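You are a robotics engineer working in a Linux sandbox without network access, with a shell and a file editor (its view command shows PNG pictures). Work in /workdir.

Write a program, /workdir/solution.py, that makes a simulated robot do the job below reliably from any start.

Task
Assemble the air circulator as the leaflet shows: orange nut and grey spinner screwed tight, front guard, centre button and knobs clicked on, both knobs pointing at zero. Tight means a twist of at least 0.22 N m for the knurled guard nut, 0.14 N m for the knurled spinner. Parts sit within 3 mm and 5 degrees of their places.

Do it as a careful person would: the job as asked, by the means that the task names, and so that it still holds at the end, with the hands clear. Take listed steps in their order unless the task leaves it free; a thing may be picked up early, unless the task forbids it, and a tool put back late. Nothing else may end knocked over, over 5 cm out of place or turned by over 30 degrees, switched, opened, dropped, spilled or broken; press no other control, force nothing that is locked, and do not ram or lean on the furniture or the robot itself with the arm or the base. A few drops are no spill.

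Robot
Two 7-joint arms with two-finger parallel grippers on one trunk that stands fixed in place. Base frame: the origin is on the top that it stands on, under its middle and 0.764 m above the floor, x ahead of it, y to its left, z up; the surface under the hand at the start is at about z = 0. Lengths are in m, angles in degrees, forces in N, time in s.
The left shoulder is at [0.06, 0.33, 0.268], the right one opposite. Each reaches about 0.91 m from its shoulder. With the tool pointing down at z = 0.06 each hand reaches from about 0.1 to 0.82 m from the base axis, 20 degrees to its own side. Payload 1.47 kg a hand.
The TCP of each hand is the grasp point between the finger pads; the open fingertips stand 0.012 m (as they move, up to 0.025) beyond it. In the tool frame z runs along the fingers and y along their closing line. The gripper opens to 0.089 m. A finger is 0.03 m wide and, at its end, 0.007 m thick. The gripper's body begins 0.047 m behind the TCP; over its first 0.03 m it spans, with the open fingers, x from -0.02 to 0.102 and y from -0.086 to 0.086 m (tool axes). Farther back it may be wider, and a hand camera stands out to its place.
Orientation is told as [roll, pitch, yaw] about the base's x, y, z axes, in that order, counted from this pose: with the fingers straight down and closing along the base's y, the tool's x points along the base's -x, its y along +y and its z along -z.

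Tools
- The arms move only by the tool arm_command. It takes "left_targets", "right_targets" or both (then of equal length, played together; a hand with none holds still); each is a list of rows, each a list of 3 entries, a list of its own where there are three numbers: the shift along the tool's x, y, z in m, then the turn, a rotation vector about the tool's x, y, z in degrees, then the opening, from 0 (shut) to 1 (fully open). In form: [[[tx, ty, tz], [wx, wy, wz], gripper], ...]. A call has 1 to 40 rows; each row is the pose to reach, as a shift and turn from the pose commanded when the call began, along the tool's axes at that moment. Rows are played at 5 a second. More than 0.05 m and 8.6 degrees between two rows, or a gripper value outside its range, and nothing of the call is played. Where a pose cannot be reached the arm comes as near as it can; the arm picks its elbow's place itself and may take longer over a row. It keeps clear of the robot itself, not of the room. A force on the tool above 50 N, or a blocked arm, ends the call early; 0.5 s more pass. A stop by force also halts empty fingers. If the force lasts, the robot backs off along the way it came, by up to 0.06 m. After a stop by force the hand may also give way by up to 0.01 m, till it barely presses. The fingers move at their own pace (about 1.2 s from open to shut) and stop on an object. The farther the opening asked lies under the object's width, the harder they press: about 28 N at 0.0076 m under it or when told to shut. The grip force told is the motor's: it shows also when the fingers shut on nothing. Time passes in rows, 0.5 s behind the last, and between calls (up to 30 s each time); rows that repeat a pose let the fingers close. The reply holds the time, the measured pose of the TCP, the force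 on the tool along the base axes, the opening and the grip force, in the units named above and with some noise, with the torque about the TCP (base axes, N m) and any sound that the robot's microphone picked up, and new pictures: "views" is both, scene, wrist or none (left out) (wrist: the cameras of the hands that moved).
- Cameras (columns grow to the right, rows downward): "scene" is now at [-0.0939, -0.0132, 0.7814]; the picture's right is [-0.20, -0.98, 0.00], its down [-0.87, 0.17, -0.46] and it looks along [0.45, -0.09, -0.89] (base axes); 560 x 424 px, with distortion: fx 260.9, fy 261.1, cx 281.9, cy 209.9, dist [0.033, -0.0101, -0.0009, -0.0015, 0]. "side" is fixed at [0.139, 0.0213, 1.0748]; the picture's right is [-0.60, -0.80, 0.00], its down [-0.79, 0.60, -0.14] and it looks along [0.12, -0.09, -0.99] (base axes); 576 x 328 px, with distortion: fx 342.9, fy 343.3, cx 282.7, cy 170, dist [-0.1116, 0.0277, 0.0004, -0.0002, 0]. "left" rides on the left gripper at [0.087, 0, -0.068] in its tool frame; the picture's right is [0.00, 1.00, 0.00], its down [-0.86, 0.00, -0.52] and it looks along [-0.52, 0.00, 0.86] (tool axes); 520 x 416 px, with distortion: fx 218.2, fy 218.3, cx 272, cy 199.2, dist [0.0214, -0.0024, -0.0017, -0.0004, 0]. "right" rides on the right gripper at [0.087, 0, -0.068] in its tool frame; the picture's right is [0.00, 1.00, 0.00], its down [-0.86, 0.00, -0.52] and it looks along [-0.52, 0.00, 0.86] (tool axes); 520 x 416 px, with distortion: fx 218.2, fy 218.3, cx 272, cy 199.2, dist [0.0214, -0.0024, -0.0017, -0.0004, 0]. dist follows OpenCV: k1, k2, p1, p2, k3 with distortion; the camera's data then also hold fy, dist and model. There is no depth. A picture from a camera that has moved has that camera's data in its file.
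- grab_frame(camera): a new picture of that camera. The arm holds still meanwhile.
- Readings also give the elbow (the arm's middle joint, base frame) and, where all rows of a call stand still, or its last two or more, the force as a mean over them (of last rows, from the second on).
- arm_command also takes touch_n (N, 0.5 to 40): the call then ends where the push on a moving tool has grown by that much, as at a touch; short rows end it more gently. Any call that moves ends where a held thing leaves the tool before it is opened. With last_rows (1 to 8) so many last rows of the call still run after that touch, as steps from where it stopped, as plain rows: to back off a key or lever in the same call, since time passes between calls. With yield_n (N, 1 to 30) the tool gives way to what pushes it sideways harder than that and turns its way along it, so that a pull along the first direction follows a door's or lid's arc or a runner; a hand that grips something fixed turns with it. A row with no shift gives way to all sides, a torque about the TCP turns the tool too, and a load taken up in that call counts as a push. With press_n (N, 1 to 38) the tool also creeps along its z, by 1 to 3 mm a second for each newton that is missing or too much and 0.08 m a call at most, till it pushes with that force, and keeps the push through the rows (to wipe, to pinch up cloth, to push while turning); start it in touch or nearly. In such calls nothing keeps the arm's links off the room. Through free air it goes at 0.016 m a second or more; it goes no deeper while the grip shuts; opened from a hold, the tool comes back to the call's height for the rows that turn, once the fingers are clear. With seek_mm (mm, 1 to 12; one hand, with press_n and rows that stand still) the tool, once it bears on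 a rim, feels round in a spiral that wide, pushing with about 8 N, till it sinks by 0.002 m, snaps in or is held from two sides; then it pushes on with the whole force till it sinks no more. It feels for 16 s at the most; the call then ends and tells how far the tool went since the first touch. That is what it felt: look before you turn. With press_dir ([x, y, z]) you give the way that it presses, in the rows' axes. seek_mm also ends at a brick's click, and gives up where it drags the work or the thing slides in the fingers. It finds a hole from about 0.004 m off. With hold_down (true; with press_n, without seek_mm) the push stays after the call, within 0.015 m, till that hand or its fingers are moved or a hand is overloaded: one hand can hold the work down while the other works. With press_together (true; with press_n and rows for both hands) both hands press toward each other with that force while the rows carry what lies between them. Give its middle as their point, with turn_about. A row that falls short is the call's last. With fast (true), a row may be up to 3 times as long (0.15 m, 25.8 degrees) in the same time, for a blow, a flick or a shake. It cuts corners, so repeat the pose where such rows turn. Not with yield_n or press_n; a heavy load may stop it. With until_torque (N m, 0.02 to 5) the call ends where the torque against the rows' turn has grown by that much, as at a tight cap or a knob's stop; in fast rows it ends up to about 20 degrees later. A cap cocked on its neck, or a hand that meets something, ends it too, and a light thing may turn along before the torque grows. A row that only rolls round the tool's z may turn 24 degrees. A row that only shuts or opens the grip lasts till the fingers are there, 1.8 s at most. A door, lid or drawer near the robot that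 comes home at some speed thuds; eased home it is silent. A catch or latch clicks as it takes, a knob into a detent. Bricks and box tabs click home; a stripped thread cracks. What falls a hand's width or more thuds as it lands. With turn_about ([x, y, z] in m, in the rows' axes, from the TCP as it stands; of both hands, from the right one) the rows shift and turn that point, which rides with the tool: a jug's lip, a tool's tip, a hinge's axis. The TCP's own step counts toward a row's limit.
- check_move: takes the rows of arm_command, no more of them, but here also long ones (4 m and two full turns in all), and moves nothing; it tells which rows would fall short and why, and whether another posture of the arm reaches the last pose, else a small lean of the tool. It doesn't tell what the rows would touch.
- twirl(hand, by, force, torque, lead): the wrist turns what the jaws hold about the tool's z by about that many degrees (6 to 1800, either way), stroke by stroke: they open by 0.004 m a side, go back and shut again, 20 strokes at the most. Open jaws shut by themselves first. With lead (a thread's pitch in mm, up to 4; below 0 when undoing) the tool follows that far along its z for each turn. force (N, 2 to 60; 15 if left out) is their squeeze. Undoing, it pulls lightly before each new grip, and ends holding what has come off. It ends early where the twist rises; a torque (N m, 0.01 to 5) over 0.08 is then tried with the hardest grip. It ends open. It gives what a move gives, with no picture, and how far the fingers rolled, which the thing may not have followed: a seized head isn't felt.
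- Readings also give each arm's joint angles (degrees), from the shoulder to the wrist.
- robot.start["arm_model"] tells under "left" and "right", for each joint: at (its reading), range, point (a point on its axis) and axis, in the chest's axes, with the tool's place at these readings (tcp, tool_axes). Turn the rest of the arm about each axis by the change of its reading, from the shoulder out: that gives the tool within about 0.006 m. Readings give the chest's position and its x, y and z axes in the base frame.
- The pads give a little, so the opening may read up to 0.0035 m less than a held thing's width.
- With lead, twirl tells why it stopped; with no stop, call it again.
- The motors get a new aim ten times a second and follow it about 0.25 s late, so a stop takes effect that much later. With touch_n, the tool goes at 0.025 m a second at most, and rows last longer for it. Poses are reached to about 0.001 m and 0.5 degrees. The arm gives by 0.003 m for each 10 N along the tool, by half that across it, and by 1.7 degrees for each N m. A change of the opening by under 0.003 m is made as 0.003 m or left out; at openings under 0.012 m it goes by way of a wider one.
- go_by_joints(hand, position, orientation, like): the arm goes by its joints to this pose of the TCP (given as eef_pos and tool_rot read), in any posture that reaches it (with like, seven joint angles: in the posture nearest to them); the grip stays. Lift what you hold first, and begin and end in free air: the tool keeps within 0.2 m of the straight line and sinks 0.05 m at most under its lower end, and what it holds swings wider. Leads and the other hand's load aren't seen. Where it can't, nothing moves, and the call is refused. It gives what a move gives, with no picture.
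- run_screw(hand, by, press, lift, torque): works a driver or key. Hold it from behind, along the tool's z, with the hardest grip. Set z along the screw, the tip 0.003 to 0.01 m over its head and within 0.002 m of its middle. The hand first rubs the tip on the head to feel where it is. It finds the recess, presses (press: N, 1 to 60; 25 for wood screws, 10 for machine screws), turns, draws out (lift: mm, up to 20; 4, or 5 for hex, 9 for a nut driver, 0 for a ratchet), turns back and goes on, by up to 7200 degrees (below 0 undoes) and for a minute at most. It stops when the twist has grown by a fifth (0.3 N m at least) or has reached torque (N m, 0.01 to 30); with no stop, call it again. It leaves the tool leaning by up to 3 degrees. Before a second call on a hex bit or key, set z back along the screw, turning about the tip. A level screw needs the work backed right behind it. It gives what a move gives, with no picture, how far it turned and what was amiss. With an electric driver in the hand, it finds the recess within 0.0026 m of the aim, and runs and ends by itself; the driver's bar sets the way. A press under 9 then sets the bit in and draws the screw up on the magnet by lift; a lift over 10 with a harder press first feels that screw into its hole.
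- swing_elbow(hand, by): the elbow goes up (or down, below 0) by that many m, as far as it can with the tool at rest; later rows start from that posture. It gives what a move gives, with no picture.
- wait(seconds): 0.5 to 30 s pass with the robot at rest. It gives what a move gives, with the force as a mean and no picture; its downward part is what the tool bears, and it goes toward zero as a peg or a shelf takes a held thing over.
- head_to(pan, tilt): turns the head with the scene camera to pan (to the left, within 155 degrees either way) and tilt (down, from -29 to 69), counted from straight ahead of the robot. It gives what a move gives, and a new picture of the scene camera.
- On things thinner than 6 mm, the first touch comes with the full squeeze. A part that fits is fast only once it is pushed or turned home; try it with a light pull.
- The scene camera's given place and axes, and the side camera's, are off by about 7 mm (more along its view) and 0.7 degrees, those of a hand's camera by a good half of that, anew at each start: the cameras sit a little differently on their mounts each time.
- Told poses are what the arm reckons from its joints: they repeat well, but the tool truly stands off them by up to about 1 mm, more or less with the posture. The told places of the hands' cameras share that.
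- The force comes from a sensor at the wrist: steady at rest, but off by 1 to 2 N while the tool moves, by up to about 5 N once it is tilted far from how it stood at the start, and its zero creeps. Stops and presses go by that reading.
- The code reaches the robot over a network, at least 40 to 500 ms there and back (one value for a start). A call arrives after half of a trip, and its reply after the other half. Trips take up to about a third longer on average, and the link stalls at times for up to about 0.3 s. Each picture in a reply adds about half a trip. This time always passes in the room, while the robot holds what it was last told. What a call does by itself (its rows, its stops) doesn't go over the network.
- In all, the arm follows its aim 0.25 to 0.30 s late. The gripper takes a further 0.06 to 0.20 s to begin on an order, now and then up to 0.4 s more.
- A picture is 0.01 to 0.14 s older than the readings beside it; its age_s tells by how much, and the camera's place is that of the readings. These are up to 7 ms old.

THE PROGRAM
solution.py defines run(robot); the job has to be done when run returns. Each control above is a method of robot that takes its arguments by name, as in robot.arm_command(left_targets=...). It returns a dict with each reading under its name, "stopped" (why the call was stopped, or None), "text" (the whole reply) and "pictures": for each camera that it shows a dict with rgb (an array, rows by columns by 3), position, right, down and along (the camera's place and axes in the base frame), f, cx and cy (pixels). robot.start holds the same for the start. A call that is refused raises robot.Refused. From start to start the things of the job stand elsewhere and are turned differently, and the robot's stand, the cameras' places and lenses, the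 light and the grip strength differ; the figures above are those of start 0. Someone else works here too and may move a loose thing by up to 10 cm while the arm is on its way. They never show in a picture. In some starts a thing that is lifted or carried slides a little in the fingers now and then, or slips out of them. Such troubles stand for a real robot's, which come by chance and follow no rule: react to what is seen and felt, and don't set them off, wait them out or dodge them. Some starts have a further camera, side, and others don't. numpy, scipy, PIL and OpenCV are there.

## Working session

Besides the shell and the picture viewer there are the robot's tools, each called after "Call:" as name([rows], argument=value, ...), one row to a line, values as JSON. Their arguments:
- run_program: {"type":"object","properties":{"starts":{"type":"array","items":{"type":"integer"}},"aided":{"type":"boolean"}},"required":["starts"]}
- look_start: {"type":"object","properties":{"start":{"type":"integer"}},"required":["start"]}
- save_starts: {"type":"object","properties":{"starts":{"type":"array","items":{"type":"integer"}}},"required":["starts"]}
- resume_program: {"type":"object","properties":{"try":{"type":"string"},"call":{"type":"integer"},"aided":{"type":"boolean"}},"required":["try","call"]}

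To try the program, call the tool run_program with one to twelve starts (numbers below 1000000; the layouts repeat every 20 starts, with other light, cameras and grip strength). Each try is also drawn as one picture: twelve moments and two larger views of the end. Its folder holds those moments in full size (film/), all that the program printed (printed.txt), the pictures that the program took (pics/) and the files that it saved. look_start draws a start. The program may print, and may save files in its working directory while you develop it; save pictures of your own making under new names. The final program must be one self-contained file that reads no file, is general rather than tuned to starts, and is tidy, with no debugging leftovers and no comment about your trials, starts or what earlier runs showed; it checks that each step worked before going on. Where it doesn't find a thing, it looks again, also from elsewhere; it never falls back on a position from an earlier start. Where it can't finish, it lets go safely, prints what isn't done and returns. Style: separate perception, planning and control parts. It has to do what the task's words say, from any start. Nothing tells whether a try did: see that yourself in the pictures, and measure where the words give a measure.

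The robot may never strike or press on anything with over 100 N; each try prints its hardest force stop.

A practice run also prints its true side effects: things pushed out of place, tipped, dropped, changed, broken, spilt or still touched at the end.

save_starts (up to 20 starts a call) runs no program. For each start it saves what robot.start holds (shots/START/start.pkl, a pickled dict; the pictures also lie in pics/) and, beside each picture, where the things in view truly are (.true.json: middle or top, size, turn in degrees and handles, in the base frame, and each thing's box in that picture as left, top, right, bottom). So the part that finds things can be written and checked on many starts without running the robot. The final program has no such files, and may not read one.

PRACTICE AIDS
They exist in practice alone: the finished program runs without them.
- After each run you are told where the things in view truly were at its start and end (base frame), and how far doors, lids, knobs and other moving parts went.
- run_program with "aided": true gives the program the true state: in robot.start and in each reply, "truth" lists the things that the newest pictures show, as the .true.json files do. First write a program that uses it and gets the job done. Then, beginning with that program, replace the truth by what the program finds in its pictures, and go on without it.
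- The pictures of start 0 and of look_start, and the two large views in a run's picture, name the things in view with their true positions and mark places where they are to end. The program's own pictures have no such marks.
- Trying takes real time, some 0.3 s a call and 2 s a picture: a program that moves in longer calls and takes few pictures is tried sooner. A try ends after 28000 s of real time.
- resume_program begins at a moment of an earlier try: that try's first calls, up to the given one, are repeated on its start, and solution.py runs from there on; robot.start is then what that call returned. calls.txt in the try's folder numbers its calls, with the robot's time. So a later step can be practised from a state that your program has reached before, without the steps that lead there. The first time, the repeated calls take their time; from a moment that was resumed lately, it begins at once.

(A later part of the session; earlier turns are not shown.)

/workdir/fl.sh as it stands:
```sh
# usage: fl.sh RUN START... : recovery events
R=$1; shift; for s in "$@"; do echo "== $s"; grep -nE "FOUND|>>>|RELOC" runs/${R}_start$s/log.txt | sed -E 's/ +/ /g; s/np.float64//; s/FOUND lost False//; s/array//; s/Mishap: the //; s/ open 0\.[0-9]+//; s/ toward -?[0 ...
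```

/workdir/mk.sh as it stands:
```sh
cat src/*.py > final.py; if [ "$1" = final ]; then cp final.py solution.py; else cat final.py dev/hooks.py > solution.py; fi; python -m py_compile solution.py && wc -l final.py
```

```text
truly, at the end (base frame, m): fan motor stand middle [0.336, -0.136, 0.082], turned -96.0 degrees; rear fan guard middle [0.374, -0.141, 0.122], turned -81.0 degrees; fan rotor middle [0.37, -0.141, 0.131], turned -132.0 degrees; knurled guard nut middle [0.374, -0.14, 0.108], turned -170.0 degrees; knurled spinner middle [0.374, -0.14, 0.154], turned -1.0 degrees; front fan guard middle [0.374, -0.141, 0.167], turned -49.0 degrees; centre button middle [0.374, -0.141, 0.195], turned -52.0 degrees; fan control knob middle [0.271, -0.098, 0.046], turned -97.0 degrees; fan control knob middle [0.265, -0.16, 0.046], turned -96.0 degrees; right tool box catch middle [0.288, -0.777, 0.132], turned to 0.0 degrees (shut 0.0, open 100.0); tool box lid middle [0.4, -0.887, 0.166], turned to -0.0 degrees (shut 0.0, open 105.0); yellow t-shirt middle [0.026, -0.777, 0.011], its own corners (two of the hem, then the upper outer ends) [[0.136, -0.75, 0.013], [0.135, -0.825, 0.008], [0.056, -0.844, 0.009], [0.055, -0.714, 0.011]], the middle of its top edge [0.138, -0.773, 0.009], 29% lying open; white side panel middle [0.402, 0.607, 0.107], turned -77.0 degrees; white side panel middle [0.364, 0.861, 0.116], turned -80.0 degrees; clear screwdriver middle [0.233, 0.654, 0.006], turned -87.0 degrees
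truly, parts that move: right tool box catch turns from 0 (shut) to 100 (open) degrees: 0 at the start, 0 to 0 on the way, 0 at the end; left tool box catch turns from 0 (shut) to 100 (open) degrees: 0 at the start, 0 to 0 on the way, 0 at the end; tool box lid turns from 0 (shut) to 105 (open) degrees: -0 at the start, -0 to -0 on the way, -0 at the end; spray bottle trigger turns from 0 (shut) to 20 (open) degrees: -0 at the start, -0 to -0 on the way, -0 at the end
Mishap: the knob was dropped on purpose.
Mishap: the knob has moved.
Mishap: the knob slipped out of the fingers.
Mishap: the knob has moved.
Mishap: the spinner was dropped on purpose.
Mishap: the fingers came down on something at the spinner.
Mishap: the spinner slipped out of the fingers.
Mishap: the centre button was dropped on purpose.
The air circulator is assembled.
cpu 127 real 2407 calls 692 looks 146

start 156: the program ran to its end; ended at 2314 s after 1103 calls; force stops 0; side effects: none; picture: runs/060_start156/film.png
truly, at the start (base frame, m): fan motor stand middle [0.272, -0.23, 0.082], turned -90.0 degrees; rear fan guard middle [0.36, 0.045, 0.032], turned -90.0 degrees; fan rotor middle [0.204, -0.068, 0.022], turned -90.0 degrees; knurled guard nut middle [0.305, -0.355, 0.015], turned -90.0 degrees; knurled spinner middle [0.21, -0.355, 0.019], turned -90.0 degrees; front fan guard middle [0.36, -0.5, 0.038], turned -90.0 degrees; centre button middle [0.205, -0.43, 0.017], turned -90.0 degrees; fan control knob middle [0.205, 0.06, 0.018], turned -90.0 degrees; fan control knob middle [0.205, -0.52, 0.018], turned -90.0 degrees; air circulator leaflet middle [0.58, -0.133, 0.133], turned -90.0 degrees; right tool box catch middle [0.288, -0.877, 0.132],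 turned to 0.0 degrees (shut 0.0, open 100.0); yellow t-shirt middle [0.027, -0.877, 0.011], its own corners (two of the hem, then the upper outer ends) [[0.136, -0.85, 0.013], [0.135, -0.925, 0.008], [0.056, -0.944, 0.009], [0.056, -0.814, 0.011]], the middle of its top edge [0.138, -0.873, 0.009], 29% lying open; blue cloth middle [0.45, 0.245, 0.012], its own corners [[0.405, 0.294, 0.003], [0.4, 0.284, 0.009], [0.385, 0.274, 0.009], [0.402, 0.292, 0.021]], 29% lying open; teal cloth middle [0.585, 0.239, 0.021], its own corners [[0.615, 0.256, 0.003], [0.65, 0.176, 0.013], [0.544, 0.12, 0.005], [0.551, 0.337, 0.007]], 30% lying open; air circulator kit board middle [0.295, -0.23, 0.005], turned -90.0 degrees; rubber mallet middle [0.31, -0.7, 0.029], turned 6.0 degrees
truly, at the end (base frame, m): fan motor stand middle [0.27, -0.23, 0.082], turned -91.0 degrees; rear fan guard middle [0.308, -0.231, 0.122], turned -103.0 degrees; fan rotor middle [0.304, -0.23, 0.131], turned -151.0 degrees; knurled guard nut middle [0.308, -0.231, 0.108], turned -107.0 degrees; knurled spinner middle [0.308, -0.231, 0.154], turned -100.0 degrees; front fan guard middle [0.308, -0.231, 0.168], turned -33.0 degrees; centre button middle [0.205, -0.43, 0.017], turned -90.0 degrees; fan control knob middle [0.202, -0.198, 0.046], turned -87.0 degrees; fan control knob middle [0.201, -0.26, 0.046], turned -90.0 degrees; right tool box catch middle [0.288, -0.877, 0.132], turned to 0.0 degrees (shut 0.0, open 100.0); white side panel middle [0.364, 0.762, 0.116], turned -80.0 degrees
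truly, parts that move: right tool box catch turns from 0 (shut) to 100 (open) degrees: 0 at the start, 0 to 0 on the way, 0 at the end; tool box lid turns from 0 (shut) to 105 (open) degrees: -0 at the start, -0 to -0 on the way, -0 at the end; spray bottle trigger turns from 0 (shut) to 20 (open) degrees: -0 at the start, -0 to -0 on the way, -0 at the end; left tool box catch turns from 0 (shut) to 100 (open) degrees: 0 at the start, 0 to 0 on the way, 0 at the end
Mishap: the knob was dropped on purpose.
Moving the rotor to get at the knob.
Mishap: the knob has moved.
Mishap: the spinner slipped out of the fingers.
Mishap: the guard nut was dropped on purpose.
Mishap: the rotor was dropped on purpose.
Mishap: the spinner was dropped on purpose.
Mishap: the front guard was dropped on purpose.
Mishap: the motor stand does not show as it should.
Mishap: the motor stand does not show as it should.
Mishap: the motor stand does not show as it should.
Mishap: the motor stand does not show as it should.
Mishap: the motor stand does not show as it should.
Mishap: the motor stand does not show as it should.
Not done: a knob is fast but does not point at zero; the front guard is not mounted; the centre button is not mounted.
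cpu 351 real 3159 calls 869 looks 233

start 157: the program ran to its end; ended at 1619 s after 747 calls; force stops 0; side effects: none; picture: runs/060_start157/film.png
truly, at the start (base frame, m): fan motor stand middle [0.349, 0.017, 0.082], turned -89.0 degrees; rear fan guard middle [0.404, 0.312, 0.032], turned -89.0 degrees; fan rotor middle [0.25, 0.196, 0.022], turned -89.0 degrees; knurled guard nut middle [0.354, -0.089, 0.015], turned -89.0 degrees; knurled spinner middle [0.259, -0.09, 0.019], turned -89.0 degrees; front fan guard middle [0.43, -0.223, 0.038], turned -4.0 degrees; centre button middle [0.255, -0.165, 0.017], turned -89.0 degrees; fan control knob middle [0.248, 0.325, 0.018], turned -89.0 degrees; fan control knob middle [0.257, -0.255, 0.018], turned -89.0 degrees; air circulator leaflet middle [0.635, 0.1, 0.133], turned -90.0 degrees; air circulator kit board middle [0.343, 0.036, 0.005], turned -89.0 degrees; tape measure middle [0.62, -0.175, 0.033], turned -60.0 degrees; rubber mallet middle [0.36, -0.45, 0.029], turned 6.0 degrees; spray bottle trigger middle [0.667, -0.516, 0.225], turned to -0.0 degrees (shut 0.0, open 20.0); sponge middle [0.68, -0.38, 0.016]; right tool box catch middle [0.338, -0.627, 0.132], turned to 0.0 degrees (shut 0.0, open 100.0)
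truly, at the end (base frame, m): fan motor stand middle [0.35, 0.019, 0.082], turned -90.0 degrees; rear fan guard middle [0.388, 0.018, 0.122], turned -172.0 degrees; fan rotor middle [0.385, 0.015, 0.131], turned -99.0 degrees; knurled guard nut middle [0.388, 0.019, 0.108], turned 47.0 degrees; knurled spinner middle [0.388, 0.019, 0.154], turned -38.0 degrees; front fan guard middle [0.388, 0.018, 0.167], turned 26.0 degrees; centre button middle [0.388, 0.018, 0.195], turned -13.0 degrees; fan control knob middle [0.282, 0.051, 0.046], turned -92.0 degrees; fan control knob middle [0.281, -0.011, 0.046], turned -91.0 degrees; right tool box catch middle [0.338, -0.627, 0.132], turned to 0.0 degrees (shut 0.0, open 100.0); yellow t-shirt middle [0.076, -0.627, 0.011], its own corners (two of the hem, then the upper outer ends) [[0.186, -0.6, 0.013], [0.185, -0.675, 0.008], [0.106, -0.694, 0.009], [0.106, -0.564, 0.011]], the middle of its top edge [0.188, -0.623, 0.009], 29% lying open; tool box lid middle [0.45, -0.737, 0.166], turned to -0.0 degrees (shut 0.0, open 105.0)
truly, parts that move: spray bottle trigger turns from 0 (shut) to 20 (open) degrees: -0 at the start, -0 to -0 on the way, -0 at the end; right tool box catch turns from 0 (shut) to 100 (open) degrees: 0 at the start, 0 to 0 on the way, 0 at the end; left tool box catch turns from 0 (shut) to 100 (open) degrees: 0 at the start, 0 to 0 on the way, 0 at the end; tool box lid turns from 0 (shut) to 105 (open) degrees: -0 at the start, -0 to -0 on the way, -0 at the end
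Mishap: the knob was dropped on purpose.
Mishap: the knob is caught.
Mishap: the knob has moved.
Mishap: the guard nut was dropped on purpose.
Mishap: the centre button was dropped on purpose.
The air circulator is assembled.
cpu 92 real 2426 calls 629 looks 117

start 158: the program ran to its end; ended at 939 s after 518 calls; force stops 0; side effects: none; picture: runs/060_start158/film.png
truly, at the start (base frame, m): fan motor stand middle [0.371, 0.118, 0.082], turned -14.0 degrees; rear fan guard middle [0.36, 0.345, 0.032], turned -90.0 degrees; fan rotor middle [0.204, 0.232, 0.022], turned -90.0 degrees; knurled guard nut middle [0.305, -0.055, 0.015], turned -90.0 degrees; knurled spinner middle [0.21, -0.055, 0.019], turned -90.0 degrees; front fan guard middle [0.36, -0.2, 0.038], turned -90.0 degrees; centre button middle [0.205, -0.13, 0.017], turned -90.0 degrees; fan control knob middle [0.205, 0.36, 0.018], turned -90.0 degrees; fan control knob middle [0.205, -0.22, 0.018], turned -90.0 degrees; tape measure middle [0.57, -0.125, 0.033], turned -60.0 degrees; air circulator leaflet middle [0.585, 0.15, 0.133], turned -90.0 degrees; air circulator kit board middle [0.295, 0.07, 0.005], turned -90.0 degrees; rubber mallet middle [0.31, -0.4, 0.029], turned 6.0 degrees; spray bottle trigger middle [0.617, -0.466, 0.225], turned to -0.0 degrees (shut 0.0, open 20.0)
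truly, at the end (base frame, m): fan motor stand middle [0.37, 0.118, 0.082], turned -13.0 degrees; rear fan guard middle [0.368, 0.137, 0.131], turned 107.0 degrees; fan rotor middle [0.199, 0.236, 0.022], turned -94.0 degrees; knurled guard nut middle [0.363, 0.094, 0.096], turned 71.0 degrees; knurled spinner middle [0.21, -0.055, 0.019], turned -90.0 degrees; front fan guard middle [0.36, -0.2, 0.038], turned -90.0 degrees; centre button middle [0.205, -0.13, 0.017], turned -90.0 degrees; fan control knob middle [0.384, 0.044, 0.046], turned -13.0 degrees; fan control knob middle [0.324, 0.058, 0.046], turned -14.0 degrees; right tool box catch middle [0.288, -0.577, 0.132], turned to 0.0 degrees (shut 0.0, open 100.0); tool box lid middle [0.4, -0.687, 0.166], turned to -0.0 degrees (shut 0.0, open 105.0); yellow t-shirt middle [0.026, -0.577, 0.011], its own corners (two of the hem, then the upper outer ends) [[0.136, -0.55, 0.013], [0.135, -0.625, 0.008], [0.056, -0.644, 0.009], [0.056, -0.514, 0.011]], the middle of its top edge [0.138, -0.573, 0.009], 29% lying open; white side panel middle [0.402, 0.807, 0.107], turned -77.0 degrees
truly, parts that move: spray bottle trigger turns from 0 (shut) to 20 (open) degrees: -0 at the start, -0 to -0 on the way, -0 at the end; left tool box catch turns from 0 (shut) to 100 (open) degrees: 0 at the start, 0 to 0 on the way, 0 at the end; right tool box catch turns from 0 (shut) to 100 (open) degrees: 0 at the start, 0 to 0 on the way, 0 at the end; tool box lid turns from 0 (shut) to 105 (open) degrees: -0 at the start, -0 to -0 on the way, -0 at the end
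Mishap: the rear guard was dropped on purpose.
Mishap: the guard nut was dropped on purpose.
Moving the rear guard to get at the guard nut.
Mishap: the rear guard slipped out of the fingers.
Mishap: the rear guard is nowhere to be seen.
Not done: the rear guard is not mounted; the guard nut is not mounted; the rotor is not mounted; the spinner is not mounted; the front guard is not mounted; the centre button is not mounted.
cpu 236 real 1330 calls 424 looks 93

start 159: the program ran to its end; ended at 403 s after 216 calls; force stops 0; side effects: none; picture: runs/060_start159/film.png
truly, at the start (base frame, m): fan motor stand middle [0.315, 0.03, 0.082], turned -90.0 degrees; rear fan guard middle [0.406, 0.304, 0.032], turned -90.0 degrees; fan rotor middle [0.249, 0.192, 0.022], turned -90.0 degrees; knurled guard nut middle [0.348, -0.095, 0.015], turned -90.0 degrees; knurled spinner middle [0.253, -0.094, 0.019], turned -90.0 degrees; front fan guard middle [0.402, -0.241, 0.038], turned -90.0 degrees; centre button middle [0.247, -0.169, 0.017], turned -90.0 degrees; fan control knob middle [0.251, 0.321, 0.018], turned -90.0 degrees; fan control knob middle [0.247, -0.259, 0.018], turned -90.0 degrees; air circulator kit board middle [0.339, 0.03, 0.005], turned -90.0 degrees; air circulator leaflet middle [0.639, 0.121, 0.133], turned -92.0 degrees; tape measure middle [0.62, -0.175, 0.033], turned -60.0 degrees; rubber mallet middle [0.36, -0.45, 0.029], turned 6.0 degrees; spray bottle trigger middle [0.667, -0.516, 0.225], turned to -0.0 degrees (shut 0.0, open 20.0); sponge middle [0.68, -0.38, 0.016]; right tool box catch middle [0.338, -0.627, 0.132], turned to 0.0 degrees (shut 0.0, open 100.0)
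truly, at the end (base frame, m): fan motor stand middle [0.315, 0.03, 0.082], turned -90.0 degrees; rear fan guard middle [0.406, 0.305, 0.032], turned -90.0 degrees; fan rotor middle [0.249, 0.192, 0.022], turned -90.0 degrees; knurled guard nut middle [0.348, -0.095, 0.015], turned -90.0 degrees; knurled spinner middle [0.253, -0.094, 0.019], turned -90.0 degrees; front fan guard middle [0.402, -0.241, 0.038], turned -90.0 degrees; centre button middle [0.247, -0.169, 0.017], turned -90.0 degrees; fan control knob middle [0.347, 0.222, 0.018], turned -164.0 degrees; fan control knob middle [0.247, -0.259, 0.018], turned -90.0 degrees; right tool box catch middle [0.338, -0.627, 0.132], turned to 0.0 degrees (shut 0.0, open 100.0); yellow t-shirt middle [0.076, -0.627, 0.011], its own corners (two of the hem, then the upper outer ends) [[0.186, -0.6, 0.013], [0.185, -0.675, 0.008], [0.106, -0.694, 0.009], [0.106, -0.564, 0.011]], the middle of its top edge [0.188, -0.623, 0.009], 29% lying open; tool box lid middle [0.45, -0.737, 0.166], turned to -0.0 degrees (shut 0.0, open 105.0)
truly, parts that move: spray bottle trigger turns from 0 (shut) to 20 (open) degrees: -0 at the start, -0 to -0 on the way, -0 at the end; right tool box catch turns from 0 (shut) to 100 (open) degrees: 0 at the start, 0 to 0 on the way, 0 at the end; left tool box catch turns from 0 (shut) to 100 (open) degrees: 0 at the start, 0 to 0 on the way, 0 at the end; tool box lid turns from 0 (shut) to 105 (open) degrees: -0 at the start, -0 to -0 on the way, -0 at the end
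Mishap: the knob has moved.
Mishap: the knob was dropped on purpose.
Mishap: no hand can bring the knob to the stand.
Mishap: no hand can bring the knob to the stand.
Mishap: no hand can bring the knob to the stand.
Mishap: no hand can bring the knob to the stand.
Mishap: no hand can bring the knob to the stand.
Mishap: no hand can bring the knob to the stand.
Not done: the knob is not mounted; the knob is not mounted; the rear guard is not mounted; the guard nut is not mounted; the rotor is not mounted; the spinner is not mounted; the front guard is not mounted; the centre button is not mounted.
cpu 130 real 534 calls 158 looks 57

start 160: the program ran to its end; ended at 1310 s after 656 calls; force stops 0; side effects: none; picture: runs/060_start160/film.png
truly, at the start (base frame, m): fan motor stand middle [0.272, -0.107, 0.082], turned -90.0 degrees; rear fan guard middle [0.361, 0.167, 0.032], turned -90.0 degrees; fan rotor middle [0.205, 0.054, 0.022], turned -90.0 degrees; knurled guard nut middle [0.305, -0.233, 0.015], turned -90.0 degrees; knurled spinner middle [0.21, -0.232, 0.019], turned -90.0 degrees; front fan guard middle [0.359, -0.378, 0.038], turned -90.0 degrees; centre button middle [0.205, -0.307, 0.017], turned -90.0 degrees; fan control knob middle [0.206, 0.183, 0.018], turned -90.0 degrees; fan control knob middle [0.204, -0.397, 0.018], turned -90.0 degrees; air circulator leaflet middle [0.593, -0.02, 0.133], turned -91.0 degrees; air circulator kit board middle [0.295, -0.108, 0.005], turned -90.0 degrees; rubber mallet middle [0.31, -0.6, 0.029], turned 6.0 degrees; tape measure middle [0.57, -0.325, 0.033], turned -60.0 degrees; right tool box catch middle [0.288, -0.777, 0.132], turned to 0.0 degrees (shut 0.0, open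 100.0); left tool box catch middle [0.512, -0.777, 0.132], turned to 0.0 degrees (shut 0.0, open 100.0)
truly, at the end (base frame, m): fan motor stand middle [0.272, -0.108, 0.082], turned -90.0 degrees; rear fan guard middle [0.31, -0.109, 0.122], turned -179.0 degrees; fan rotor middle [0.306, -0.11, 0.131], turned -121.0 degrees; knurled guard nut middle [0.311, -0.108, 0.108], turned -146.0 degrees; knurled spinner middle [0.333, -0.146, 0.112], turned -2.0 degrees; front fan guard middle [0.359, -0.378, 0.038], turned -90.0 degrees; centre button middle [0.204, -0.307, 0.017], turned -90.0 degrees; fan control knob middle [0.204, -0.077, 0.046], turned -90.0 degrees; fan control knob middle [0.203, -0.139, 0.046], turned -91.0 degrees; right tool box catch middle [0.288, -0.777, 0.132], turned to 0.0 degrees (shut 0.0, open 100.0); tool box lid middle [0.4, -0.887, 0.166], turned to -0.0 degrees (shut 0.0, open 105.0); white side panel middle [0.401, 0.607, 0.107], turned -77.0 degrees; yellow t-shirt middle [0.027, -0.777, 0.011], its own corners (two of the hem, then the upper outer ends) [[0.136, -0.75, 0.013], [0.135, -0.825, 0.008], [0.056, -0.844, 0.009], [0.056, -0.714, 0.011]], the middle of its top edge [0.138, -0.773, 0.009], 29% lying open; white side panel middle [0.364, 0.862, 0.116], turned -80.0 degrees
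truly, parts that move: right tool box catch turns from 0 (shut) to 100 (open) degrees: 0 at the start, 0 to 0 on the way, 0 at the end; left tool box catch turns from 0 (shut) to 100 (open) degrees: 0 at the start, 0 to 0 on the way, 0 at the end; tool box lid turns from 0 (shut) to 105 (open) degrees: -0 at the start, -0 to -0 on the way, -0 at the end; spray bottle trigger turns from 0 (shut) to 20 (open) degrees: -0 at the start, -0 to -0 on the way, -0 at the end
Mishap: the spinner was dropped on purpose.
Moving the rotor to get at the spinner.
Mishap: the rotor is nowhere to be seen.
Not done: the rotor is not mounted; the spinner is not mounted; the front guard is not mounted; the centre button is not mounted.
cpu 116 real 2123 calls 561 looks 94

start 161: the program ran to its end; ended at 882 s after 586 calls; force stops 0; side effects: none; picture: runs/060_start161/film.png
truly, at the start (base frame, m): fan motor stand middle [0.31, 0.05, 0.082], turned -90.0 degrees; rear fan guard middle [0.399, 0.325, 0.032], turned -90.0 degrees; fan rotor middle [0.243, 0.212, 0.022], turned -90.0 degrees; knurled guard nut middle [0.364, -0.081, 0.015], turned 111.0 degrees; knurled spinner middle [0.249, -0.075, 0.019], turned -90.0 degrees; front fan guard middle [0.399, -0.22, 0.038], turned -90.0 degrees; centre button middle [0.244, -0.15, 0.017], turned -90.0 degrees; fan control knob middle [0.244, 0.34, 0.018], turned -90.0 degrees; fan control knob middle [0.244, -0.24, 0.018], turned -90.0 degrees; air circulator kit board middle [0.334, 0.05, 0.005], turned -90.0 degrees; air circulator leaflet middle [0.631, 0.122, 0.133], turned -91.0 degrees; rubber mallet middle [0.36, -0.45, 0.029], turned 6.0 degrees; tape measure middle [0.62, -0.175, 0.033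], turned -60.0 degrees; spray bottle trigger middle [0.667, -0.516, 0.225], turned to -0.0 degrees (shut 0.0, open 20.0); right tool box catch middle [0.338, -0.627, 0.132], turned to 0.0 degrees (shut 0.0, open 100.0)
truly, at the end (base frame, m): fan motor stand middle [0.31, 0.05, 0.082], turned -90.0 degrees; rear fan guard middle [0.407, 0.179, 0.047], turned -118.0 degrees; fan rotor middle [0.316, 0.337, 0.022], turned -60.0 degrees; knurled guard nut middle [0.305, -0.12, 0.015], turned 151.0 degrees; knurled spinner middle [0.249, -0.075, 0.019], turned -90.0 degrees; front fan guard middle [0.399, -0.22, 0.038], turned -90.0 degrees; centre button middle [0.244, -0.15, 0.017], turned -90.0 degrees; fan control knob middle [0.241, 0.081, 0.046], turned -90.0 degrees; fan control knob middle [0.242, 0.019, 0.046], turned -90.0 degrees; right tool box catch middle [0.338, -0.627, 0.132], turned to 0.0 degrees (shut 0.0, open 100.0); yellow t-shirt middle [0.076, -0.627, 0.011], its own corners (two of the hem, then the upper outer ends) [[0.186, -0.6, 0.013], [0.185, -0.675, 0.008], [0.106, -0.694, 0.009], [0.106, -0.564, 0.011]], the middle of its top edge [0.188, -0.623, 0.009], 29% lying open; tool box lid middle [0.45, -0.737, 0.166], turned to -0.0 degrees (shut 0.0, open 105.0)
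truly, parts that move: spray bottle trigger turns from 0 (shut) to 20 (open) degrees: -0 at the start, -0 to -0 on the way, -0 at the end; right tool box catch turns from 0 (shut) to 100 (open) degrees: 0 at the start, 0 to 0 on the way, 0 at the end; left tool box catch turns from 0 (shut) to 100 (open) degrees: 0 at the start, 0 to 0 on the way, 0 at the end; tool box lid turns from 0 (shut) to 105 (open) degrees: -0 at the start, -0 to -0 on the way, -0 at the end
Mishap: the knob was dropped on purpose.
Moving the rotor to get at the knob.
Mishap: the knob has moved.
Mishap: the knob has moved.
Mishap: the rear guard was dropped on purpose.
Moving the rotor to get at the rear guard.
Mishap: the rear guard is out of reach.
Not done: the rear guard is not mounted; the guard nut is not mounted; the rotor is not mounted; the spinner is not mounted; the front guard is not mounted; the centre button is not mounted.
cpu 142 real 1140 calls 474 looks 111

start 162: the program ran to its end; ended at 2144 s after 1035 calls; force stops 0; side effects: none; picture: runs/060_start162/film.png
truly, at the start (base frame, m): fan motor stand middle [0.276, 0.07, 0.082], turned -90.0 degrees; rear fan guard middle [0.362, 0.345, 0.032], turned -90.0 degrees; fan rotor middle [0.207, 0.231, 0.022], turned -90.0 degrees; knurled guard nut middle [0.31, -0.055, 0.015], turned -90.0 degrees; knurled spinner middle [0.215, -0.056, 0.019], turned -90.0 degrees; front fan guard middle [0.366, -0.2, 0.038], turned -90.0 degrees; centre button middle [0.211, -0.131, 0.017], turned -90.0 degrees; fan control knob middle [0.207, 0.359, 0.018], turned -90.0 degrees; fan control knob middle [0.212, -0.221, 0.018], turned -90.0 degrees; air circulator leaflet middle [0.586, 0.144,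 0.133], turned -90.0 degrees; air circulator kit board middle [0.299, 0.07, 0.005], turned -90.0 degrees; rubber mallet middle [0.31, -0.4, 0.029], turned 6.0 degrees; tape measure middle [0.57, -0.125, 0.033], turned -60.0 degrees; spray bottle trigger middle [0.617, -0.466, 0.225], turned to -0.0 degrees (shut 0.0, open 20.0)
truly, at the end (base frame, m): fan motor stand middle [0.274, 0.071, 0.082], turned -90.0 degrees; rear fan guard middle [0.312, 0.07, 0.122], turned -139.0 degrees; fan rotor middle [0.308, 0.07, 0.131], turned -124.0 degrees; knurled guard nut middle [0.313, 0.071, 0.108], turned -73.0 degrees; knurled spinner middle [0.313, 0.071, 0.154], turned 34.0 degrees; front fan guard middle [0.312, 0.07, 0.167], turned -50.0 degrees; centre button middle [0.264, -0.015, 0.017], turned -23.0 degrees; fan control knob middle [0.206, 0.102, 0.046], turned -90.0 degrees; fan control knob middle [0.206, 0.04, 0.046], turned -90.0 degrees; right tool box catch middle [0.288, -0.577, 0.132], turned to 0.0 degrees (shut 0.0, open 100.0); tool box lid middle [0.4, -0.687, 0.166], turned to -0.0 degrees (shut 0.0, open 105.0); yellow t-shirt middle [0.026, -0.577, 0.011], its own corners (two of the hem, then the upper outer ends) [[0.136, -0.55, 0.013], [0.135, -0.625, 0.008], [0.056, -0.644, 0.009], [0.056, -0.514, 0.011]], the middle of its top edge [0.138, -0.573, 0.009], 29% lying open; white side panel middle [0.402, 0.807, 0.107], turned -77.0 degrees
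truly, parts that move: spray bottle trigger turns from 0 (shut) to 20 (open) degrees: -0 at the start, -0 to -0 on the way, -0 at the end; right tool box catch turns from 0 (shut) to 100 (open) degrees: 0 at the start, 0 to 0 on the way, 0 at the end; left tool box catch turns from 0 (shut) to 100 (open) degrees: 0 at the start, 0 to 0 on the way, 0 at the end; tool box lid turns from 0 (shut) to 105 (open) degrees: -0 at the start, -0 to -0 on the way, -0 at the end
Mishap: the knob was dropped on purpose.
Mishap: the knob has moved.
Mishap: the rotor was dropped on purpose.
Mishap: the fingers did not close on the rotor.
Mishap: the spinner was dropped on purpose.
Mishap: the centre button was dropped on purpose.
Mishap: no hand can bring the centre button to the stand.
Mishap: no hand can bring the centre button to the stand.
Mishap: no hand can bring the centre button to the stand.
Mishap: no hand can bring the centre button to the stand.
Mishap: no hand can bring the centre button to the stand.
Mishap: no hand can bring the centre button to the stand.
Not done: the centre button is not mounted.
cpu 204 real 3417 calls 861 looks 173

start 163: the program ran to its end; ended at 622 s after 326 calls; force stops 0; side effects: none; picture: runs/060_start163/film.png
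truly, at the start (base frame, m): fan motor stand middle [0.44, 0.091, 0.082], turned -13.0 degrees; rear fan guard middle [0.412, 0.304, 0.032], turned -91.0 degrees; fan rotor middle [0.254, 0.195, 0.022], turned -91.0 degrees; knurled guard nut middle [0.347, -0.094, 0.015], turned -91.0 degrees; knurled spinner middle [0.252, -0.092, 0.019], turned -91.0 degrees; front fan guard middle [0.399, -0.24, 0.038], turned -91.0 degrees; centre button middle [0.246, -0.167, 0.017], turned -91.0 degrees; fan control knob middle [0.257, 0.323, 0.018], turned -91.0 degrees; fan control knob middle [0.244, -0.257, 0.018], turned -91.0 degrees; air circulator kit board middle [0.34, 0.031, 0.005], turned -91.0 degrees; air circulator leaflet middle [0.641, 0.094, 0.133], turned -89.0 degrees; rubber mallet middle [0.36, -0.45, 0.029], turned 6.0 degrees; tape measure middle [0.62, -0.175, 0.033], turned -60.0 degrees
truly, at the end (base frame, m): fan motor stand middle [0.44, 0.091, 0.082], turned -14.0 degrees; rear fan guard middle [0.438, 0.122, 0.131], turned -97.0 degrees; fan rotor middle [0.254, 0.195, 0.022], turned -91.0 degrees; knurled guard nut middle [0.347, -0.094, 0.015], turned -91.0 degrees; knurled spinner middle [0.252, -0.092, 0.019], turned -91.0 degrees; front fan guard middle [0.399, -0.24, 0.038], turned -91.0 degrees; centre button middle [0.246, -0.167, 0.017], turned -91.0 degrees; fan control knob middle [0.454, 0.017, 0.046], turned -13.0 degrees; fan control knob middle [0.393, 0.032, 0.046], turned -13.0 degrees; right tool box catch middle [0.338, -0.627, 0.132], turned to 0.0 degrees (shut 0.0, open 100.0); yellow t-shirt middle [0.076, -0.627, 0.011], its own corners (two of the hem, then the upper outer ends) [[0.186, -0.6, 0.013], [0.185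, -0.675, 0.008], [0.106, -0.694, 0.009], [0.106, -0.564, 0.011]], the middle of its top edge [0.188, -0.623, 0.009], 29% lying open; tool box lid middle [0.45, -0.737, 0.166], turned to -0.0 degrees (shut 0.0, open 105.0)
truly, parts that move: spray bottle trigger turns from 0 (shut) to 20 (open) degrees: -0 at the start, -0 to -0 on the way, -0 at the end; right tool box catch turns from 0 (shut) to 100 (open) degrees: 0 at the start, 0 to 0 on the way, 0 at the end; left tool box catch turns from 0 (shut) to 100 (open) degrees: 0 at the start, 0 to 0 on the way, 0 at the end; tool box lid turns from 0 (shut) to 105 (open) degrees: -0 at the start, -0 to -0 on the way, -0 at the end
Mishap: the rear guard was dropped on purpose.
Mishap: the rear guard is nowhere to be seen.
Not done: the rear guard is not mounted; the guard nut is not mounted; the rotor is not mounted; the spinner is not mounted; the front guard is not mounted; the centre button is not mounted.
cpu 151 real 866 calls 268 looks 57
```

```bash
cd /workdir; sh mk.sh final >/dev/null; for s in 159 162; do echo == $s; grep -nE "FOUND|>>>|RELOC|PLAN|STATE|INJECT" runs/060_start$s/log.txt | tail -32 | head -17 | sed -E 's/ +/ /g; s/np.float64//' | cut -c1-150; done; for s in 154 163 160; do echo == $s; grep -nE "FOUND|>>>|EXAMINE" runs/060_start$s/log.txt | tail -60 | grep -vE "q0\.[0-3]" | tail -14 | sed -E 's/ +/ /g; s/np.float64//' | cut -c1-150; done
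```

```text
== 159
171:>>> Mishap: no hand can bring the knob to the stand.
172: STATE 130
207: FOUND lost False astray False knob [0.3452 0.2226 0.0175] tilt 0 toward 0 q0.89 err [-1.8 0.6 -0.5] true tilt 0
208: STATE 146
209: RELOC knob None
210: PLAN knob None
211:>>> Mishap: no hand can bring the knob to the stand.
212: STATE 146
247: FOUND lost False astray False knob [0.3451 0.2226 0.0175] tilt 0 toward 0 q0.89 err [-1.9 0.6 -0.5] true tilt 0
248: STATE 162
249: RELOC knob None
250: PLAN knob None
251:>>> Mishap: no hand can bring the knob to the stand.
252: STATE 162
287: FOUND lost False astray False knob [0.3451 0.2226 0.0175] tilt 0 toward 0 q0.86 err [-1.9 0.6 -0.5] true tilt 0
288: STATE 178
289: RELOC knob None
== 162
1210:>>> Mishap: no hand can bring the centre button to the stand.
1211: STATE 947
1242: FOUND lost False astray False centre button [ 0.2644 -0.015 0.0165] tilt 0 toward 0 q0.74 err [ 0.4 0. -0.5] true tilt 0
1243: STATE 963
1244: RELOC centre button None
1245: PLAN centre button None
1246:>>> Mishap: no hand can bring the centre button to the stand.
1247: STATE 963
1278: FOUND lost False astray False centre button [ 0.2643 -0.0151 0.0165] tilt 0 toward 0 q0.74 err [ 0.3 -0.1 -0.5] true tilt 0
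1279: STATE 979
1280: RELOC centre button None
1281: PLAN centre button None
1282:>>> Mishap: no hand can bring the centre button to the stand.
1283: STATE 979
1314: FOUND lost False astray False centre button [ 0.2645 -0.015 0.0165] tilt 0 toward 0 q0.72 err [ 0.5 -0. -0.5] true tilt 0
1315: STATE 995
1316: RELOC centre button None
== 154
246: EXAMINE knob [ 0.2667 -0.1926 0.0175] tilt 0 toward 0 q0.79 err [-0.3 -0.6 -0.5] true tilt 0
247: EXAMINE knob [ 0.2671 -0.1931 0.0189] tilt 6 toward 130 q0.79 err [ 0.1 -1.1 0.9] true tilt 0
248: FOUND lost False astray False knob [ 0.2668 -0.1926 0.0175] tilt 0 toward 0 q0.96 err [-0.2 -0.6 -0.5] true tilt 0
263:>>> Mishap: the knob has moved.
280:>>> Mishap: the knob has moved.
287:>>> Mishap: the knob has moved.
543:>>> Mishap: the rear guard was dropped on purpose.
563: EXAMINE rear guard [ 0.3263 -0.0156 0.132 ] tilt 25 toward 43 q0.84 err [0.3 0.4 1. ] true tilt 27
595: EXAMINE rear guard [0.5573 0.1994 0.1003] tilt 77 toward 121 q0.49 err [231.3 215.4 -30.7] true tilt 27
676: EXAMINE rear guard [-0.0485 -0.6236 0.0515] tilt 60 toward -143 q0.41 err [-374.5 -607.6 -79.5] true tilt 27
690:>>> Mishap: the rear guard is nowhere to be seen.
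697:>>> Not done: the rear guard is not mounted; the guard nut is not mounted; the rotor is not mounted; the spinner is not mounted; the front guard i
== 163
265:>>> Mishap: the rear guard was dropped on purpose.
280: EXAMINE rear guard [0.4381 0.1201 0.1335] tilt 23 toward -150 q0.83 err [ 0.1 -1.9 2.5] true tilt 21
308: EXAMINE rear guard [0.4112 0.4322 0.0117] tilt 45 toward 89 q0.48 err [ -26.8 310.2 -119.3] true tilt 21
314: EXAMINE rear guard [0.2473 0.4376 0.0571] tilt 41 toward 92 q0.70 err [-190.7 315.6 -73.9] true tilt 21
408:>>> Mishap: the rear guard is nowhere to be seen.
416:>>> Not done: the rear guard is not mounted; the guard nut is not mounted; the rotor is not mounted; the spinner is not mounted; the front guard i
== 160
614: EXAMINE spinner [ 0.5139 -0.1887 0.1072] tilt 59 toward -105 q0.54 err [180.9 -42.7 -4.8] true tilt 180
623: EXAMINE spinner [ 0.3562 -0.1513 0.0521] tilt 86 toward 129 q0.48 err [ 23.2 -5.3 -59.9] true tilt 180
624: EXAMINE spinner [ 0.3331 -0.1468 0.1119] tilt 172 toward 67 q0.77 err [ 0.1 -0.8 -0.1] true tilt 180
625: FOUND lost False astray True spinner [ 0.3331 -0.1468 0.1119] tilt 172 toward 67 q0.77 err [ 0.1 -0.8 -0.1] true tilt 180
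627:>>> Moving the rotor to get at the spinner.
637: EXAMINE rotor [ 0.31 -0.1096 0.1293] tilt 0 toward 85 q0.40 err [ 4. 0.4 -1.7] true tilt 0
655: EXAMINE rotor [ 0.3127 -0.1252 0.1253] tilt 54 toward -76 q0.42 err [ 6.7 -15.2 -5.7] true tilt 0
677: EXAMINE rotor [ 0.6582 -0.1831 0.1911] tilt 101 toward -172 q0.40 err [352.2 -73.1 60.1] true tilt 0
752: EXAMINE rotor [0.4566 0.3433 0.013 ] tilt 180 toward 0 q0.48 err [ 150.6 453.3 -118. ] true tilt 0
753: EXAMINE rotor [ 0.4555 0.3587 -0.0062] tilt 169 toward -138 q0.66 err [ 149.5 468.7 -137.2] true tilt 0
755: EXAMINE rotor [0.4445 0.2751 0.0581] tilt 122 toward -92 q0.45 err [138.5 385.1 -72.9] true tilt 0
782: EXAMINE rotor [ 0.4528 0.3538 -0.0014] tilt 153 toward -128 q0.46 err [ 146.8 463.8 -132.4] true tilt 0
784:>>> Mishap: the rotor is nowhere to be seen.
790:>>> Not done: the rotor is not mounted; the spinner is not mounted; the front guard is not mounted; the centre button is not mounted.
```

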